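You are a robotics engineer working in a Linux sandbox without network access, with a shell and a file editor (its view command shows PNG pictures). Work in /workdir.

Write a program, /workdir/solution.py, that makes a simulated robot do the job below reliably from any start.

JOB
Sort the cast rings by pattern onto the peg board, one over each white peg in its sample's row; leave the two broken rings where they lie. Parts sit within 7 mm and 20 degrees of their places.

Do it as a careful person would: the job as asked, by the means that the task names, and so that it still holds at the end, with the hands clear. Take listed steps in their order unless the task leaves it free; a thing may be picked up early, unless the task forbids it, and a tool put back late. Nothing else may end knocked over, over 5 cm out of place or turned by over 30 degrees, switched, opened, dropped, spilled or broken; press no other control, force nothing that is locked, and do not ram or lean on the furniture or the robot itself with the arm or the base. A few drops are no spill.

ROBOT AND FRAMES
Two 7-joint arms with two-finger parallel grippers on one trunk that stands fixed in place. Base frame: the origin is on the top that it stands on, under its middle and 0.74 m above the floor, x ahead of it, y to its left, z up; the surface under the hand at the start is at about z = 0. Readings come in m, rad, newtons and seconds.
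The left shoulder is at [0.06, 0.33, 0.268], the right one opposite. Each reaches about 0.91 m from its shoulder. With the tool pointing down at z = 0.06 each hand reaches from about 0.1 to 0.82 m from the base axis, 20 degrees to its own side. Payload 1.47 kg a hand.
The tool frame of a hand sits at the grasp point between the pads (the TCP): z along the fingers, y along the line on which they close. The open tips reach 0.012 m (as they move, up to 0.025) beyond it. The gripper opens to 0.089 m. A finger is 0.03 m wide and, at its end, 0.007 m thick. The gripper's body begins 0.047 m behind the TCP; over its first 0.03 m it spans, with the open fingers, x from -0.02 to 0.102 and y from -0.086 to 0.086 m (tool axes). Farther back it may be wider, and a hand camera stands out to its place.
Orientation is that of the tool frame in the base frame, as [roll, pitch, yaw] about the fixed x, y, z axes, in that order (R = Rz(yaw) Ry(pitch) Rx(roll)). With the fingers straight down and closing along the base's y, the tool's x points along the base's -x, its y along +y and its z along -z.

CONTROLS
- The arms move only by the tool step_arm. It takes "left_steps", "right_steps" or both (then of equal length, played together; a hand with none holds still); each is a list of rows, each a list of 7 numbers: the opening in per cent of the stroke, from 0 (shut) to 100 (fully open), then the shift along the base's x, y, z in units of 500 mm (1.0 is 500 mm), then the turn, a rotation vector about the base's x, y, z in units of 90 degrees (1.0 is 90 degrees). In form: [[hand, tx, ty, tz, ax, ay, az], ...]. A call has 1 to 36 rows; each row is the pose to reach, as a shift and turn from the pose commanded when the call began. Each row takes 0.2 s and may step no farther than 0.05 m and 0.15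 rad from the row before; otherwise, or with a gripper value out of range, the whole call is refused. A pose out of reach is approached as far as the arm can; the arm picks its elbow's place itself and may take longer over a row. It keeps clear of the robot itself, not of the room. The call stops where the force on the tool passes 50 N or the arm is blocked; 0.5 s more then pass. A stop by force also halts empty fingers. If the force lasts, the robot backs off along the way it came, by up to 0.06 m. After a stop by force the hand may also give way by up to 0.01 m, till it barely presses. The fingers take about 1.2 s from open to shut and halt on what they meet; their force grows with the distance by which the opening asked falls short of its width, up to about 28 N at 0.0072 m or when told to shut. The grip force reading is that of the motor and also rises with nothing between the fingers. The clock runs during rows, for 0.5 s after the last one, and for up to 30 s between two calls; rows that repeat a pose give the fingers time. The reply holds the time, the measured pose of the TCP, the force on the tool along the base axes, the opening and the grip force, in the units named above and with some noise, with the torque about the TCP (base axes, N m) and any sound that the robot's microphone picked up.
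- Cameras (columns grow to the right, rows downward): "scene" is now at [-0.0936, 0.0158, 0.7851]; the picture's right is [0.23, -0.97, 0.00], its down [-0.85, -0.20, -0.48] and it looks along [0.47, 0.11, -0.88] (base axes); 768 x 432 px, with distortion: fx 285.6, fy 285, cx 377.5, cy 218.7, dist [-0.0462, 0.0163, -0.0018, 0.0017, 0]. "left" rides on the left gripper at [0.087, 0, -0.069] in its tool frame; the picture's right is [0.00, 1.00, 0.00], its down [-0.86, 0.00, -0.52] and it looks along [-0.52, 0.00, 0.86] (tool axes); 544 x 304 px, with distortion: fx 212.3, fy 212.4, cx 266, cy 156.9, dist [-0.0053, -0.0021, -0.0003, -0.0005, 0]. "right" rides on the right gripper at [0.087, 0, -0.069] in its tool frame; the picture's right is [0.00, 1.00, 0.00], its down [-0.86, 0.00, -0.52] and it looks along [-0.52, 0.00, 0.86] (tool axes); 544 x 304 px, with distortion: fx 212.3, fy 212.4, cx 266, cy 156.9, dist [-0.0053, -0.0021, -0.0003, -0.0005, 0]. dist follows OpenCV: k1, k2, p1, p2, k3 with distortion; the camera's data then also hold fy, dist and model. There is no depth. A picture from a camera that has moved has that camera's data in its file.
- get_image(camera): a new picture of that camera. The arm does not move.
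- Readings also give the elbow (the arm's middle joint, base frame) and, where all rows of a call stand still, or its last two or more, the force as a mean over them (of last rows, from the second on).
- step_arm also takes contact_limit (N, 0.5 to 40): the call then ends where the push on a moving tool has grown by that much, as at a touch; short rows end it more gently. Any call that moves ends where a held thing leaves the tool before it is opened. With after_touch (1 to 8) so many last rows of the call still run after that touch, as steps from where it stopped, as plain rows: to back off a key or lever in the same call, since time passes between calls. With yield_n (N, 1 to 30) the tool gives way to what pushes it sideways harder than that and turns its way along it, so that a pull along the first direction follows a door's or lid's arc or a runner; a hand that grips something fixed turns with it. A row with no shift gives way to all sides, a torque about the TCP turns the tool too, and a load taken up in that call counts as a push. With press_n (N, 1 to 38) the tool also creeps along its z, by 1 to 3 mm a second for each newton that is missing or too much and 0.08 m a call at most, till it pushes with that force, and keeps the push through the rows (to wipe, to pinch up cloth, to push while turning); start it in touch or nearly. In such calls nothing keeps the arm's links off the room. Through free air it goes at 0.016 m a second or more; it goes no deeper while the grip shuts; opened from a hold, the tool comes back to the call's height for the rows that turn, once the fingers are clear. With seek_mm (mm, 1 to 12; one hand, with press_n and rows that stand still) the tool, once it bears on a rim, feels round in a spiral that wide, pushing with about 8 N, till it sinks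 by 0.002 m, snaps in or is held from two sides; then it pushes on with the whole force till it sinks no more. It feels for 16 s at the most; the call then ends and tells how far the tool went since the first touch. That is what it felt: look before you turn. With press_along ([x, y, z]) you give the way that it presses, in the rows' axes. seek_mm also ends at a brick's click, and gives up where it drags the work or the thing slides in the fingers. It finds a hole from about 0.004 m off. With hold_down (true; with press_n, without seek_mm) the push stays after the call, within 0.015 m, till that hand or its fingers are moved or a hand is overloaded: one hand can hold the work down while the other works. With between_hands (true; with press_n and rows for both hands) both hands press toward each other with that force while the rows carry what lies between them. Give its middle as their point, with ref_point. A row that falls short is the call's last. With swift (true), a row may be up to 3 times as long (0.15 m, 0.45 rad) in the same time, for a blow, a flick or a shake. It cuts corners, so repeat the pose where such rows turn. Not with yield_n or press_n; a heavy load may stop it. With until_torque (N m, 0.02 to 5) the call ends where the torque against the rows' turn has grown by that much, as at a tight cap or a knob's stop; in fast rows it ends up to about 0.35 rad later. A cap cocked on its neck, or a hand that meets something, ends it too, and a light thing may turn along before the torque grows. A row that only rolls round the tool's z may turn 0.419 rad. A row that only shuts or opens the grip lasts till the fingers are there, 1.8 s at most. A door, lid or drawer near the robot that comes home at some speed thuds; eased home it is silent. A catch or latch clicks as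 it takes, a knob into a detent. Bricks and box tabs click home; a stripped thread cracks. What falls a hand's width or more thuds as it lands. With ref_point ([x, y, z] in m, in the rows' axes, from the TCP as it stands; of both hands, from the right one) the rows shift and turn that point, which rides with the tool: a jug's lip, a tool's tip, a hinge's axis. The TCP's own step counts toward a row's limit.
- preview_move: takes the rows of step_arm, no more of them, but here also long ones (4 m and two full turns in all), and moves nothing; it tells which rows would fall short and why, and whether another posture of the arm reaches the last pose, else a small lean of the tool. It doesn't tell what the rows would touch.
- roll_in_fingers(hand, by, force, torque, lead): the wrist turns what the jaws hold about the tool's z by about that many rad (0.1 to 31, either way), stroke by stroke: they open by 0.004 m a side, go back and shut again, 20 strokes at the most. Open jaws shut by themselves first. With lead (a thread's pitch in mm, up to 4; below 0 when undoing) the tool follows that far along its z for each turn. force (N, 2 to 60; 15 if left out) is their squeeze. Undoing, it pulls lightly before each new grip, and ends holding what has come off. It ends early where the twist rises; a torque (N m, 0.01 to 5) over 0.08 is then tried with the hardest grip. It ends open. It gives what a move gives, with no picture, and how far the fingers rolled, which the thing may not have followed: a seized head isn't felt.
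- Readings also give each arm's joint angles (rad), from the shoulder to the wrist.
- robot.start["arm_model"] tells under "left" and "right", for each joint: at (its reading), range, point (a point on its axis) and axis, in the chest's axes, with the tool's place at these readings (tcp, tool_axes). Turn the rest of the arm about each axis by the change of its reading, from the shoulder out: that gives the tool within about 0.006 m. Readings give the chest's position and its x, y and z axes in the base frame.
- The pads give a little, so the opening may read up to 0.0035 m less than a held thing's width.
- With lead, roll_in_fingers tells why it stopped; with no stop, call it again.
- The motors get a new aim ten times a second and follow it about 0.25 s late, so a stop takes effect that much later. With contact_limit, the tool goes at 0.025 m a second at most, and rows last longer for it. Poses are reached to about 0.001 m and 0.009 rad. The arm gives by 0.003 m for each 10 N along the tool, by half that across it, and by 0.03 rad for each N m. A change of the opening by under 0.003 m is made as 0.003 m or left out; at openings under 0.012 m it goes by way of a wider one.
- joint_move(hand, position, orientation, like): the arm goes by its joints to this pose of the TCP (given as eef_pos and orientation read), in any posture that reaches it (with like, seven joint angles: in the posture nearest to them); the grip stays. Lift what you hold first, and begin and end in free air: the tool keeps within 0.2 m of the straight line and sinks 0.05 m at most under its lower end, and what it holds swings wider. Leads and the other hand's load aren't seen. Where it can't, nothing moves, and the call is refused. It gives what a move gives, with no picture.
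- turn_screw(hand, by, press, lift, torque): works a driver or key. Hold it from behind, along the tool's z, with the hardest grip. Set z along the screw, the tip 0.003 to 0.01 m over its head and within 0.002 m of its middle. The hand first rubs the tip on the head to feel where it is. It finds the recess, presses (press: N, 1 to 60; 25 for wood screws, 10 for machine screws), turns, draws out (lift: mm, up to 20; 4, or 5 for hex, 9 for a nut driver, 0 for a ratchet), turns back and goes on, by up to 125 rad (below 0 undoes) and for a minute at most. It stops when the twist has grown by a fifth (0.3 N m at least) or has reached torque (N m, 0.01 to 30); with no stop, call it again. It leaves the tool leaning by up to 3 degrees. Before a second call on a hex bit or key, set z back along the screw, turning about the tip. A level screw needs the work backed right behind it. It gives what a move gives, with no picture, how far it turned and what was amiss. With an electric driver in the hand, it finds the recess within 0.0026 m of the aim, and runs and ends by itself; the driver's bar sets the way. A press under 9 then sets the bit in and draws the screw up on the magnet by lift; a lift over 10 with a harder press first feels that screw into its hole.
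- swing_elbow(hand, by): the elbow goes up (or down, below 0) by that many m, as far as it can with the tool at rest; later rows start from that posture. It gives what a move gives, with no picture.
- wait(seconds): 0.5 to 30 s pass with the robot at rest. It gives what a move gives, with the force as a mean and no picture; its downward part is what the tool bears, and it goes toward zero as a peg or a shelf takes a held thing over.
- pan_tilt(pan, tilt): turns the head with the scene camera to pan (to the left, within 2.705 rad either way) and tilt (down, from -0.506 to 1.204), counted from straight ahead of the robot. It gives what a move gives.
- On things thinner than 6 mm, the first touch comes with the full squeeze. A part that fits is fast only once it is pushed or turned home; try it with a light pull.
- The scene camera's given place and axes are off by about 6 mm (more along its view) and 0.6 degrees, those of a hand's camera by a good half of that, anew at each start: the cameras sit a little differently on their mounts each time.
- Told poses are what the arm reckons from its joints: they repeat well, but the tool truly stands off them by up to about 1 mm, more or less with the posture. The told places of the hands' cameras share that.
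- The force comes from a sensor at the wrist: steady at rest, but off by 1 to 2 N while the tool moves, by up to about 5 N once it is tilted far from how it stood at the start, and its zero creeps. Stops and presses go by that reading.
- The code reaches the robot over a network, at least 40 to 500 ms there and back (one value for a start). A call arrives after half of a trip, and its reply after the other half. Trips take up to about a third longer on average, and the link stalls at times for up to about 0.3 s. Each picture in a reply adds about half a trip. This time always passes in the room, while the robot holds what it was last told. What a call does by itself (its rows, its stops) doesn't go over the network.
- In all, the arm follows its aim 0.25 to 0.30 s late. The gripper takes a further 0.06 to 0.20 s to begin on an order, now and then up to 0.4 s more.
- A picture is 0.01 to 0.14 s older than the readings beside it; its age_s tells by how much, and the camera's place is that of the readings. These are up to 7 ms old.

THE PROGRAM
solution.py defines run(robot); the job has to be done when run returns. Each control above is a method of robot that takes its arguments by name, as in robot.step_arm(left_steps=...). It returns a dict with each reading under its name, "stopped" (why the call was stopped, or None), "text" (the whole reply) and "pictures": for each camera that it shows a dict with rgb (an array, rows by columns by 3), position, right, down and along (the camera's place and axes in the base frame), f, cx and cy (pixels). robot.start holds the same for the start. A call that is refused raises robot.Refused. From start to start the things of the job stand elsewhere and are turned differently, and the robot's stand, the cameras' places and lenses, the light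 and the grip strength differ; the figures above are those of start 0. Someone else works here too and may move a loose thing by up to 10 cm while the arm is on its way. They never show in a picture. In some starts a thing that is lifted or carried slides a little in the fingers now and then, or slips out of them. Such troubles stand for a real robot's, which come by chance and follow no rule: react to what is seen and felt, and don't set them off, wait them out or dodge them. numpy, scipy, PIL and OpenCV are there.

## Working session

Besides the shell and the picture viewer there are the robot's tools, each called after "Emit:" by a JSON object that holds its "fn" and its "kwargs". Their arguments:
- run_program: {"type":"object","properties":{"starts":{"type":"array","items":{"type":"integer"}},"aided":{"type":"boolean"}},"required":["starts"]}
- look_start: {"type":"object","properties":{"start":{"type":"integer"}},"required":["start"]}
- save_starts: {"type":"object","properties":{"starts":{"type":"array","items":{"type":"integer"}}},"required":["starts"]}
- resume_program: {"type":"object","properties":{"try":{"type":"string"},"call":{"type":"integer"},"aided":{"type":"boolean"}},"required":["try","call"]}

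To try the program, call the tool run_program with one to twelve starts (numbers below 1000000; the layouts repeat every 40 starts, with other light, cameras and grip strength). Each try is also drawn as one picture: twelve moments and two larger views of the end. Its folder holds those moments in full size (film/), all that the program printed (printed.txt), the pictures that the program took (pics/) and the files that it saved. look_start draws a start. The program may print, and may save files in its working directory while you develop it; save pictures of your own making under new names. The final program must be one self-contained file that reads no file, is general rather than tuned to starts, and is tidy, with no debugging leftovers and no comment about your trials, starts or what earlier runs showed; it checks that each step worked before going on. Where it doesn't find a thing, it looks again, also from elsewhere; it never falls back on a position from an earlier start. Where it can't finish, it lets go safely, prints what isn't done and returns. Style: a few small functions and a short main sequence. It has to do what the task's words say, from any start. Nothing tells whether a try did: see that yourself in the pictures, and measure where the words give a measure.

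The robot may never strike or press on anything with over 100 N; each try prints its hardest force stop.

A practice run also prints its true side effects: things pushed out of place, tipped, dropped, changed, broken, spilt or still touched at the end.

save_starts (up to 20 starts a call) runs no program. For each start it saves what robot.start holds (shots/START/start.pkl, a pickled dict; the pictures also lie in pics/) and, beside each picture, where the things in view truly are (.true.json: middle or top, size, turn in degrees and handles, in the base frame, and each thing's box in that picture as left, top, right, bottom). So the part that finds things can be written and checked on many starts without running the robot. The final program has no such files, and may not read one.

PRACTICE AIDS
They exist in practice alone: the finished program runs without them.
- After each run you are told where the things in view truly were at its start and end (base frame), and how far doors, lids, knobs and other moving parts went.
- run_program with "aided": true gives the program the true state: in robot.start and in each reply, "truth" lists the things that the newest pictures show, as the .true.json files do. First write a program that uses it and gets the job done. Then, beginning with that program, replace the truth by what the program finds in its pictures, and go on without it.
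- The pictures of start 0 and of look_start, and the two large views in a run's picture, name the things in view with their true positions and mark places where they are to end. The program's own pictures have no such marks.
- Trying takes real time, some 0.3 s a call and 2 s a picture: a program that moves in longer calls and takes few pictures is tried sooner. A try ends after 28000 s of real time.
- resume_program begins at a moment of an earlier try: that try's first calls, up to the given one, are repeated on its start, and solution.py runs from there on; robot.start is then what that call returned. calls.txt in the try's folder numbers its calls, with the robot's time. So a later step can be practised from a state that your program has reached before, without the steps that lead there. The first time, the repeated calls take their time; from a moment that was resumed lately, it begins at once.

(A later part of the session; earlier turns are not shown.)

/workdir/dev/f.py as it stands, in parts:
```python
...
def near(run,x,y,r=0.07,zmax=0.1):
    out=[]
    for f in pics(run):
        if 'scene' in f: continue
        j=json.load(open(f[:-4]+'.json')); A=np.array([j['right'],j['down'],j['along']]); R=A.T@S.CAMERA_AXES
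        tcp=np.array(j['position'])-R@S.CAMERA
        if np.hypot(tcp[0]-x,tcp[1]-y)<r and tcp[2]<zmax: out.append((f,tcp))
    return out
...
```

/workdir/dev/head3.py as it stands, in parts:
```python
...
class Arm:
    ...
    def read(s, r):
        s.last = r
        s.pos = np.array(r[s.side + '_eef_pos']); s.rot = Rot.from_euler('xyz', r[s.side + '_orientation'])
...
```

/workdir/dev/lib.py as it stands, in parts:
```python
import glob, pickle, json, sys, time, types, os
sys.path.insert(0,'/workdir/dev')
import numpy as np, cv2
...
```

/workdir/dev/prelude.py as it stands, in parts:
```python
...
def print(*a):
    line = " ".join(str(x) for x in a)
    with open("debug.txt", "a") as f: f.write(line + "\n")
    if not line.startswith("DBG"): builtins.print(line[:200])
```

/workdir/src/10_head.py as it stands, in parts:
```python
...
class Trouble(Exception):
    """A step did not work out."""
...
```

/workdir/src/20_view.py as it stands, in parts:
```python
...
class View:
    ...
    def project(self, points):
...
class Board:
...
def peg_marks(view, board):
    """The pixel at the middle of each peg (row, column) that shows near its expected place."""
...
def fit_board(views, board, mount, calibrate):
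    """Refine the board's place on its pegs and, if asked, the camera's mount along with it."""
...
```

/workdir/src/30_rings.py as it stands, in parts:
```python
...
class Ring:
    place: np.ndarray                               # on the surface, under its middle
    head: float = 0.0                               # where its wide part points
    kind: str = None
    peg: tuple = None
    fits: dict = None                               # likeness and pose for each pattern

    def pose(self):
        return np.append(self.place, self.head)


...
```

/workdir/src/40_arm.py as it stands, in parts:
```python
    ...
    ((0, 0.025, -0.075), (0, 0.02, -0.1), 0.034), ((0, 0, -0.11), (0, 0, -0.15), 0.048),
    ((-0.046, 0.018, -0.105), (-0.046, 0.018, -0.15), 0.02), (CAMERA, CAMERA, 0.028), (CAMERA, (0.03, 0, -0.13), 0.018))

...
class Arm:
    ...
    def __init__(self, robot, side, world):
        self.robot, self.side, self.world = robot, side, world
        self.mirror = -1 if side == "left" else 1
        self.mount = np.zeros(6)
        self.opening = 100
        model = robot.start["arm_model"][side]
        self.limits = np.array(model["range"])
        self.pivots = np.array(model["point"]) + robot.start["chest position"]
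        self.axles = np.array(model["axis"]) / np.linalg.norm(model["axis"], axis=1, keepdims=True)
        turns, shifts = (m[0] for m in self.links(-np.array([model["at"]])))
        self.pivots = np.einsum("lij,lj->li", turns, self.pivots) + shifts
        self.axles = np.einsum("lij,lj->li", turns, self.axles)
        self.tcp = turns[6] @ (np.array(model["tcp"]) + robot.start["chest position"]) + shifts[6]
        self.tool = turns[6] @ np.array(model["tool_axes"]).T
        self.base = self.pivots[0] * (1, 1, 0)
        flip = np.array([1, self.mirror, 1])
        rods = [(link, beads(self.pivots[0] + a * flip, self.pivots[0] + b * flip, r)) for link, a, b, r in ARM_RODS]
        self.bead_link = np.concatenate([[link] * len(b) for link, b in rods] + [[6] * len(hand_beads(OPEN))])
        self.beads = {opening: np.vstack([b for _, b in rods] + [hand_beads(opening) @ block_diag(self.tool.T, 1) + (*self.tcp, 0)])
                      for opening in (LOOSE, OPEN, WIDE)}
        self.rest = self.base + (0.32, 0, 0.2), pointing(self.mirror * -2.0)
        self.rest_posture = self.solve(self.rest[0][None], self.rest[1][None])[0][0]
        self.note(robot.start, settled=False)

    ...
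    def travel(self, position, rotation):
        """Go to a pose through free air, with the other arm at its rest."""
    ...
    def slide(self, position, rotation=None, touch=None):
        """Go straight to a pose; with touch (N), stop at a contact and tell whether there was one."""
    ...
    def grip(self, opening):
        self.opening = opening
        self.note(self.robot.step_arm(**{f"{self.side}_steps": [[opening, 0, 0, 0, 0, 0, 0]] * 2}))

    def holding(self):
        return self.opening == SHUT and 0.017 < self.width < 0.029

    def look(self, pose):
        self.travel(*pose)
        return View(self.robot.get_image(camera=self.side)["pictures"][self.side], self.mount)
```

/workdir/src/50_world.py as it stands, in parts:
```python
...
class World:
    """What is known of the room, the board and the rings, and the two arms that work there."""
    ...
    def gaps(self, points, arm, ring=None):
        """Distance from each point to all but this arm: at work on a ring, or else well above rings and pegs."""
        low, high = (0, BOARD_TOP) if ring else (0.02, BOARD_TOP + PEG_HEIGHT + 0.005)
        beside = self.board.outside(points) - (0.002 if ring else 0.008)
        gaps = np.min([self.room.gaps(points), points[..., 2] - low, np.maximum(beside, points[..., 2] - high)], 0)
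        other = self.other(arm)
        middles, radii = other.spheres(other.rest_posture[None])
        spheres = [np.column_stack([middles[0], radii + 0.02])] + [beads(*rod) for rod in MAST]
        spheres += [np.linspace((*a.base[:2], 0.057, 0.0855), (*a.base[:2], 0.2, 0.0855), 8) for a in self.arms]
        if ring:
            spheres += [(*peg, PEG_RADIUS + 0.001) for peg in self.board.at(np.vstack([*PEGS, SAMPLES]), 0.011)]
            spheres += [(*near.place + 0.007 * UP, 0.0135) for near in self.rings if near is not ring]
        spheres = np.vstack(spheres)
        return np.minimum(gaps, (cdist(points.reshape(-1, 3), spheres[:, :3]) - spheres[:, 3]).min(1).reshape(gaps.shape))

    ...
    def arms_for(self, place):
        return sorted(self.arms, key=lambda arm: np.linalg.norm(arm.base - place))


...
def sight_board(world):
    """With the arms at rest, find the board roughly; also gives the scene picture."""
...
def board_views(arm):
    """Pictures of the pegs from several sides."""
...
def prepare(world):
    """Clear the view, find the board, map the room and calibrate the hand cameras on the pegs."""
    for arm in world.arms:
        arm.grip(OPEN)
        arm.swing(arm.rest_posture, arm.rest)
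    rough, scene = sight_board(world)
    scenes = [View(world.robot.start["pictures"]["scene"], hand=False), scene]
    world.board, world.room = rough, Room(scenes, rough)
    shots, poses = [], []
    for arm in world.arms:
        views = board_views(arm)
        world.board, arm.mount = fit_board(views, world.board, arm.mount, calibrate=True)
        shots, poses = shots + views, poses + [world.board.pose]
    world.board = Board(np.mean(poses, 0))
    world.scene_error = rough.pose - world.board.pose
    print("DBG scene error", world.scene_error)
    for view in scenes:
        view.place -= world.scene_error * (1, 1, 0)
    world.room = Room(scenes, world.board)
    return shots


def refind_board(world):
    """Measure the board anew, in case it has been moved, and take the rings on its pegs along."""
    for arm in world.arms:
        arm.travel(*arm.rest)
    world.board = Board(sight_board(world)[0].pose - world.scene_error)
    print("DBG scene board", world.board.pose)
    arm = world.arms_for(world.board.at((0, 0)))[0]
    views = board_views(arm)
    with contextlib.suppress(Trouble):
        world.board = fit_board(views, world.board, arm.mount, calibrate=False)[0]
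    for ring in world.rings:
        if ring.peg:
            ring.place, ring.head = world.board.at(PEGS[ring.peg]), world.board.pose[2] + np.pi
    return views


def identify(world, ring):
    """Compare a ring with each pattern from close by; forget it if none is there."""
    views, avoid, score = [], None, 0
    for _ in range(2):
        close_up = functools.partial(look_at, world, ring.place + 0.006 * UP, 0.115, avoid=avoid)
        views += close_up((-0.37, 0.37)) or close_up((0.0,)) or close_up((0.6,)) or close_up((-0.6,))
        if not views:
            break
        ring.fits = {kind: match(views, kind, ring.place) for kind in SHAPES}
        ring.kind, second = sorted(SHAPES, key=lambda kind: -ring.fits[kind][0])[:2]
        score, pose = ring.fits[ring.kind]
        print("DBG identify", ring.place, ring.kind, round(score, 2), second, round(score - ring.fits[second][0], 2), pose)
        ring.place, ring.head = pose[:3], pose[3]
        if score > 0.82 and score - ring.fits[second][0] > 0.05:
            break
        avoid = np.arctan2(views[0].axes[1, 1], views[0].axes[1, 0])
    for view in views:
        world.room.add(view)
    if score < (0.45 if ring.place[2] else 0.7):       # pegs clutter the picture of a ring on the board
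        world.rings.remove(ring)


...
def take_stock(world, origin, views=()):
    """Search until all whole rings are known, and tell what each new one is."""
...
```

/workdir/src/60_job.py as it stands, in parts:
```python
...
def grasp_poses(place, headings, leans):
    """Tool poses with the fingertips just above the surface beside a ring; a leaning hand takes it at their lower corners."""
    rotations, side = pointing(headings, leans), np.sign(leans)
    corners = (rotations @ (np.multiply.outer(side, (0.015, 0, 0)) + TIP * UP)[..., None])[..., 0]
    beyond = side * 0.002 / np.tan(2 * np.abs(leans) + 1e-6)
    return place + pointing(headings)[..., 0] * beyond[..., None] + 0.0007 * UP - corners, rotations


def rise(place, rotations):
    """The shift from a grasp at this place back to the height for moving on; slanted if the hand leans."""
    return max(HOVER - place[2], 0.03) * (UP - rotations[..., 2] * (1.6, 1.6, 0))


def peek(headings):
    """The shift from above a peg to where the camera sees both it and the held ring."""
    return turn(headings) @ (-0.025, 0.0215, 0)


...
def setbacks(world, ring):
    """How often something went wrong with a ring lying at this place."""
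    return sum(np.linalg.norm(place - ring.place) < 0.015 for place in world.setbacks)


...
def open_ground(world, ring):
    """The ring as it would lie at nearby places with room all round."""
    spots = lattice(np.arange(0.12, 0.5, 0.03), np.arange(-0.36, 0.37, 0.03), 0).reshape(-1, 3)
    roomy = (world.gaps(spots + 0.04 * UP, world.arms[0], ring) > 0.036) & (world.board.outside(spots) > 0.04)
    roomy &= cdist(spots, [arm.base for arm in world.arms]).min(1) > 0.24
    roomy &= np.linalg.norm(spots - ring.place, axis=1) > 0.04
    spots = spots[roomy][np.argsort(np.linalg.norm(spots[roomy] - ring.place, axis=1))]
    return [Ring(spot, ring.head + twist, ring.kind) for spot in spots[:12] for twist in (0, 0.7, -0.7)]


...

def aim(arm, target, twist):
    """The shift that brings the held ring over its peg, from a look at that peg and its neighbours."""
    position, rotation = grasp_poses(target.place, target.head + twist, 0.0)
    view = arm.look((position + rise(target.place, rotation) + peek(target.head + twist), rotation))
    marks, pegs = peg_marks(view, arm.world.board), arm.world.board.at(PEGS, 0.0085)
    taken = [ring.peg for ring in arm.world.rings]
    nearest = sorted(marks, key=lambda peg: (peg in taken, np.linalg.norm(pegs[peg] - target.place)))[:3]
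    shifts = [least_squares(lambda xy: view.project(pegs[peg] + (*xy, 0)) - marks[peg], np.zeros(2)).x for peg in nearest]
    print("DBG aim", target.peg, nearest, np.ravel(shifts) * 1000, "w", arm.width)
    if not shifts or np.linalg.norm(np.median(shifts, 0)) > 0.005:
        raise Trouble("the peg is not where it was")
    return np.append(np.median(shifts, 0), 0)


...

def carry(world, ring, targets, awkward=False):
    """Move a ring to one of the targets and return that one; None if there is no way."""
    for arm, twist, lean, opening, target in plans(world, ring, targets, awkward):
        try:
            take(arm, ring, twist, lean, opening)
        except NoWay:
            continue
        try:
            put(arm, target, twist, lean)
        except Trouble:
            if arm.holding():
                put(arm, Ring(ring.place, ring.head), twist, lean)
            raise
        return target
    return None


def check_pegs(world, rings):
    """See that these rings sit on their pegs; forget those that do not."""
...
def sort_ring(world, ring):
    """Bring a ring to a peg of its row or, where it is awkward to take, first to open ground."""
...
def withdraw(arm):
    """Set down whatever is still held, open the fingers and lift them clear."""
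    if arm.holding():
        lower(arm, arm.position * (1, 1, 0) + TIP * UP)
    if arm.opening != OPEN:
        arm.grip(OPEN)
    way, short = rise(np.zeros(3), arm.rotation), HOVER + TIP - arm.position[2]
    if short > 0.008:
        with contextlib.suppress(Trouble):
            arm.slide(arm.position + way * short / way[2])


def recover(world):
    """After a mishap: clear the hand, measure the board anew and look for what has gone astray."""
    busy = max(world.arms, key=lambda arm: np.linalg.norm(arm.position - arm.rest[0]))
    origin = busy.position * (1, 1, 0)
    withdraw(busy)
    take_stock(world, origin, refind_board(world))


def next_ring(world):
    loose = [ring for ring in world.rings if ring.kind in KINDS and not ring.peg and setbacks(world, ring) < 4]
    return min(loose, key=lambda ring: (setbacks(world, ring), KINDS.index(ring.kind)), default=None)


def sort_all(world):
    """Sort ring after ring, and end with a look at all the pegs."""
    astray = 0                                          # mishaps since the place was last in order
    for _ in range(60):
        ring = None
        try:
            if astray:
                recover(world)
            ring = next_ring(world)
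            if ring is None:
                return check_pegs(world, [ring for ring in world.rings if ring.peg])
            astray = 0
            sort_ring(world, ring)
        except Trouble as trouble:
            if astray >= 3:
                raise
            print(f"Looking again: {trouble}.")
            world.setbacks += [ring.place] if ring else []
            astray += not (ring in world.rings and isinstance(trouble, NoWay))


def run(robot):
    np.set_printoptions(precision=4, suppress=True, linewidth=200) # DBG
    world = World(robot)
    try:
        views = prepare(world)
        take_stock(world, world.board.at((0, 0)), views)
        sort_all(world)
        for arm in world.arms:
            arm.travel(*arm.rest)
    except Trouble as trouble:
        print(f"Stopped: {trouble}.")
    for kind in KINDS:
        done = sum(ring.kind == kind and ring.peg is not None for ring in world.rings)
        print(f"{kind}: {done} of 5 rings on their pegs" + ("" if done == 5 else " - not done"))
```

View /tmp/m.png

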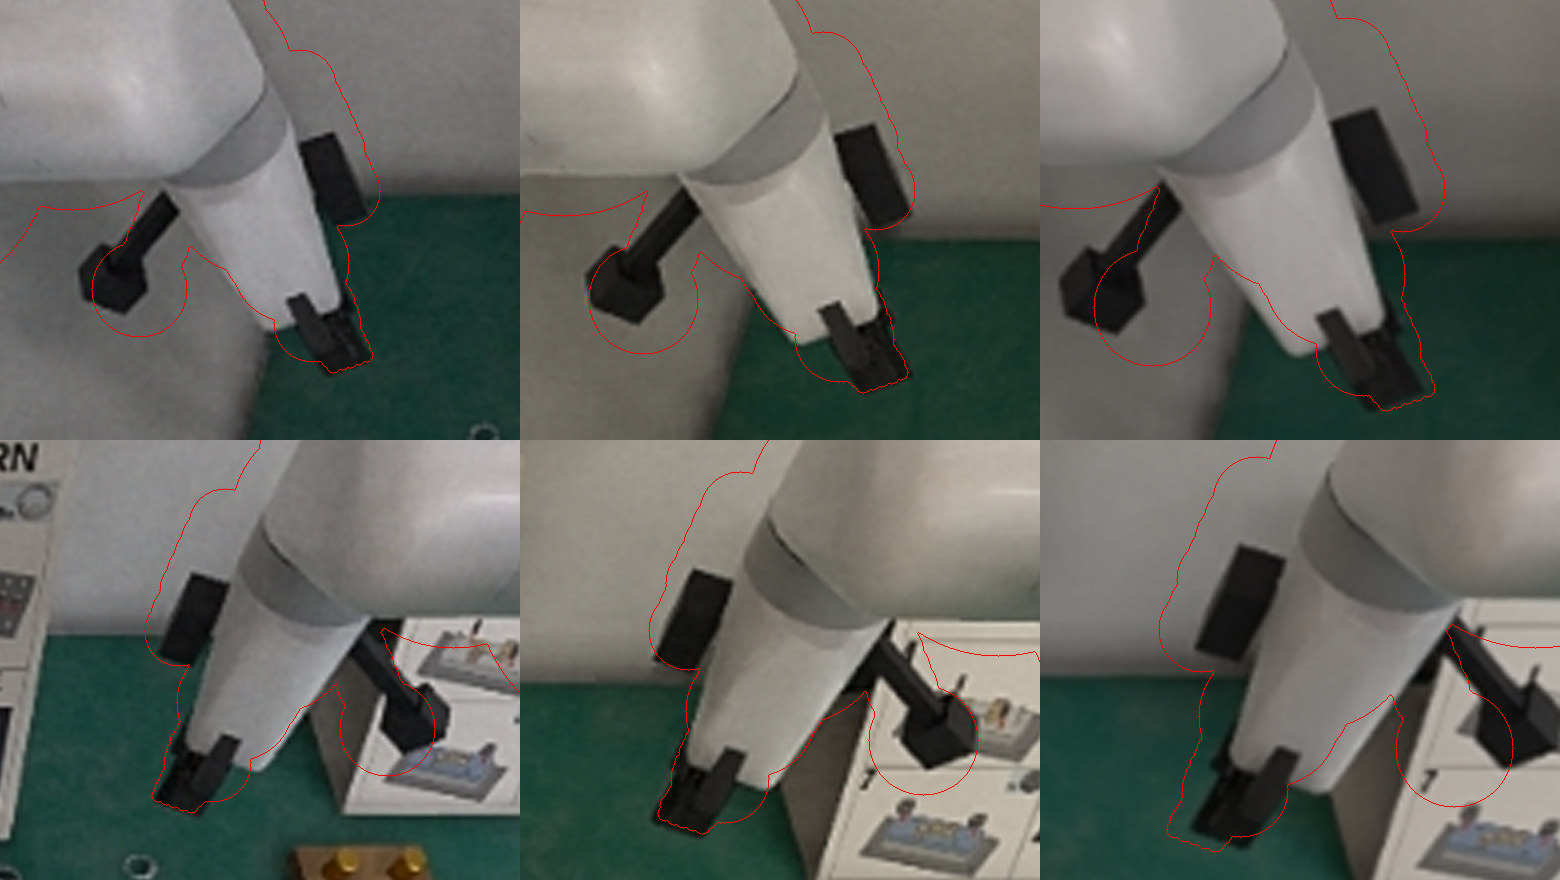

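```bash
cd /workdir && cat > dev/ed.py <<'E'
def sub(p,pairs):
    s=open('/workdir/src/'+p).read()
    for pair in pairs:
        if len(pair)==3:
            a,b,new=pair; i=s.index(a); j=s.index(b,i) if b else len(s); s=s[:i]+new+s[j:]
        else:
            a,b=pair; assert a in s,(p,a); s=s.replace(a,b)
    open('/workdir/src/'+p,'w').write(s)
E
python - <<'E'
import sys; sys.path.insert(0,'/workdir/dev')
from ed import sub
sub('40_arm.py',[("((-0.046, 0.018, -0.105), (-0.046, 0.018, -0.15), 0.02), (CAMERA, CAMERA, 0.028), (CAMERA, (0.03, 0, -0.13), 0.018))",
"((-0.046, 0.018, -0.1), (-0.046, 0.018, -0.15), 0.02),\n    ((0.092, 0, -0.077), (0.092, 0, -0.077), 0.028), ((0.092, 0, -0.077), (0.03, 0, -0.14), 0.018))"),
("        self.mount = np.zeros(6)\n","        self.mount, self.offset = np.zeros(6), np.zeros(3)  # errors of its camera, and of the board's pose as it sees it\n")])
sub('30_rings.py',[("    fits: dict = None                               # likeness and pose for each pattern\n","    fits: dict = None                               # likeness and pose for each pattern\n    moves: int = 0                                  # how often it has been set down on the top\n")])
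sub('50_world.py',[("for near in self.rings if near is not ring]","for near in self.rings if near is not ring and not near.peg]"),
("    world.scene_error = rough.pose - world.board.pose\n","    for arm, pose in zip(world.arms, poses):\n        arm.offset = pose - world.board.pose\n    world.scene_error = rough.pose - world.board.pose\n"),
("def refind_board","def identify",'''def refind_board(world):
    """Measure the board anew and, if it has been moved, take the rings on its pegs along."""
    for arm in world.arms:
        arm.travel(*arm.rest)
    before, least = world.board, 0.006
    world.board = Board(sight_board(world)[0].pose - world.scene_error)
    print("DBG scene board", world.board.pose)
    arm = world.arms_for(world.board.at((0, 0)))[0]
    views = board_views(arm)
    with contextlib.suppress(Trouble):
        world.board, least = Board(fit_board(views, world.board, arm.mount, calibrate=False)[0].pose - arm.offset), 0.0015
    if np.abs(world.board.at(PEGS) - before.at(PEGS)).max() < least:
        world.board = before
    for ring in world.rings:
        if ring.peg:
            ring.place, ring.head = world.board.at(PEGS[ring.peg]), world.board.pose[2] + np.pi
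    return views


''')])
sub('60_job.py',[("def aim(","def carry",'''def confirm_peg(arm, target, twist):
    """See from above it that a peg and its neighbours stand where they are expected."""
    position, rotation = grasp_poses(target.place, target.head + twist, 0.0)
    view = arm.look((position + rise(target.place, rotation) + peek(target.head + twist), rotation))
    marks, pegs = peg_marks(view, arm.world.board), arm.world.board.at(PEGS, 0.0085)
    nearest = sorted(marks, key=lambda peg: np.linalg.norm(pegs[peg] - target.place))[:3]
    shifts = [least_squares(lambda xy: view.project(pegs[peg] + (*xy, 0)) - marks[peg], np.zeros(2)).x for peg in nearest]
    print("DBG aim", target.peg, nearest, np.ravel(shifts) * 1000, "w", arm.width)
    if not shifts or np.linalg.norm(np.median(shifts, 0)) > 0.005:
        raise Trouble("the peg is not where it was")


def lower(arm, position):
    """Take the held ring down; where it touches early, try a little to each side. Gives the height that is left."""
    for attempt, nudge in enumerate(((0, 0), (1, 0), (-1, 0), (0, 1), (0, -1), (0, 0))):
        goal = position + 0.0013 * np.append(nudge, 0)
        if attempt:
            arm.slide(np.append(goal[:2], arm.measured[2] + 0.004))
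        if not arm.holding() or not arm.slide(goal, touch=3) or arm.measured[2] < position[2] + 0.004:
            break
    return arm.measured[2] - position[2]


def put(arm, target, twist, lean):
    """Carry the held ring to its target, lower it, let go and rise."""
    place = target.place
    if target.peg:
        confirm_peg(arm, target, twist)
        place = Board(arm.world.board.pose + arm.offset).at(PEGS[target.peg])
    position, rotation = grasp_poses(place, target.head + twist, lean)
    back = rise(place, rotation)
    (arm.slide if target.peg else arm.travel)(position + back, rotation)
    left = lower(arm, position)
    print("DBG put", target.kind, (arm.measured - position) * 1000)
    if not arm.holding():
        raise Trouble("the ring slipped out")
    if left > 0.014:
        arm.slide(position + back)
        raise Trouble("the ring met something on its way down")
    arm.grip(LOOSE)
    arm.slide(position + back)
    arm.grip(OPEN)
    arm.world.rings.append(target)


'''),
("    return [Ring(spot, ring.head + twist, ring.kind) for","    return [Ring(spot, ring.head + twist, ring.kind, moves=ring.moves + 1) for"),
("        lower(arm, arm.position * (1, 1, 0) + TIP * UP)\n","        arm.slide(arm.position * (1, 1, 0) + TIP * UP, touch=3)\n"),
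("def next_ring",None,'''def next_ring(world):
    """The loose ring to try next: row by row, and those that gave trouble last."""
    bother = {ring: setbacks(world, ring) + max(ring.moves - 1, 0) for ring in world.rings if ring.kind in KINDS and not ring.peg}
    return min((ring for ring in bother if bother[ring] < 4), key=lambda ring: (bother[ring], KINDS.index(ring.kind)), default=None)


def sort_all(world, views):
    """Find the rings, sort them one by one, and end with a look at all the pegs."""
    astray = 0                                          # mishaps since the place was last in order
    for attempt in range(60):
        ring = None
        try:
            if astray:
                recover(world)
            elif not attempt:
                take_stock(world, world.board.at((0, 0)), views)
            ring = next_ring(world)
            if ring is None:
                return check_pegs(world, [ring for ring in world.rings if ring.peg])
            astray = 0
            sort_ring(world, ring)
        except Trouble as trouble:
            if astray >= 3:
                raise
            print(f"Looking again: {trouble}.")
            world.setbacks += [ring.place] if ring else []
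            astray += not (ring in world.rings and isinstance(trouble, NoWay))


def run(robot):
    np.set_printoptions(precision=4, suppress=True, linewidth=200) # DBG
    world = World(robot)
    try:
        sort_all(world, prepare(world))
    except Trouble as trouble:
        print(f"Stopped: {trouble}.")
    for arm in world.arms if world.room else []:
        with contextlib.suppress(Trouble):
            withdraw(arm)
            arm.travel(*arm.rest)
    for kind in KINDS:
        done = sum(ring.kind == kind and ring.peg is not None for ring in world.rings)
        print(f"{kind}: {done} of 5 rings on their pegs" + ("" if done == 5 else " - not done"))
''')])
E
timeout 570 python dev/a.py 019_start4 021_start46 021_start54 | grep -v DBG
```

```text
== 019_start4 22
0 reloc band [0.078 0.207 0.   ] left -228 0.55 40 [0.12 0.06 0.  ] [True] 1.2
0 reloc signet [ 0.154 -0.311  0.   ] right 413 0.55 100 [ 0.36 -0.3   0.  ] [False, False, True, True] 2.2
0 reloc ribbed [ 0.101 -0.195  0.   ] right 24 -0.55 40 [ 0.12 -0.09  0.  ] [True] 1.5
0 reloc oval [ 0.154 -0.217  0.   ] right 538 0.4 40 [ 0.12 -0.09  0.  ] [True] 1.2
0 reloc band [0.143 0.397 0.   ] left 101 0.55 100 [0.3  0.36 0.  ] [False, True, True, True] 2.0
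0 reloc oval [0.132 0.185 0.   ] left -167 -0.4 40 [0.27 0.21 0.  ] [True] 1.5
== 021_start46 22
0 reloc band [0.042 0.168 0.   ] left -177 0.55 40 [0.12 0.06 0.  ] [False, True, True, True] 8.7
0 reloc band [0.532 0.194 0.   ] left 222 -0.8 100 [0.48 0.21 0.  ] [True] 4.1
0 reloc signet [ 0.204 -0.402  0.   ] right 175 -0.4 40 [ 0.3  -0.36  0.  ] [True] 1.7
0 reloc oval [ 0.134 -0.225  0.   ] right 542 0.55 40 [ 0.18 -0.12  0.  ] [True] 1.7
0 reloc ribbed [ 0.146 -0.387  0.   ] right -240 0.55 40 [ 0.3  -0.36  0.  ] [False, True, True, True] 1.7
== 021_start54 22
0 reloc band [0.176 0.392 0.   ] left 403 0.55 40 [0.3  0.36 0.  ] [False, True, True, True] 1.8
0 reloc band [0.477 0.229 0.   ] left 47 0.4 40 [0.48 0.27 0.  ] [True] 2.3
0 reloc signet [ 0.169 -0.333  0.   ] right 358 0.55 40 [ 0.3 -0.3  0. ] [True] 1.4
0 reloc oval [ 0.138 -0.178  0.   ] right 180 0.4 40 [ 0.3  -0.21  0.  ] [True] 1.4
0 reloc oval [0.195 0.308 0.   ] left 10 0.55 40 [0.3 0.3 0. ] [True] 0.9
NONE ribbed [ 0.103 -0.254  0.   ] [False, False, True, True]
```

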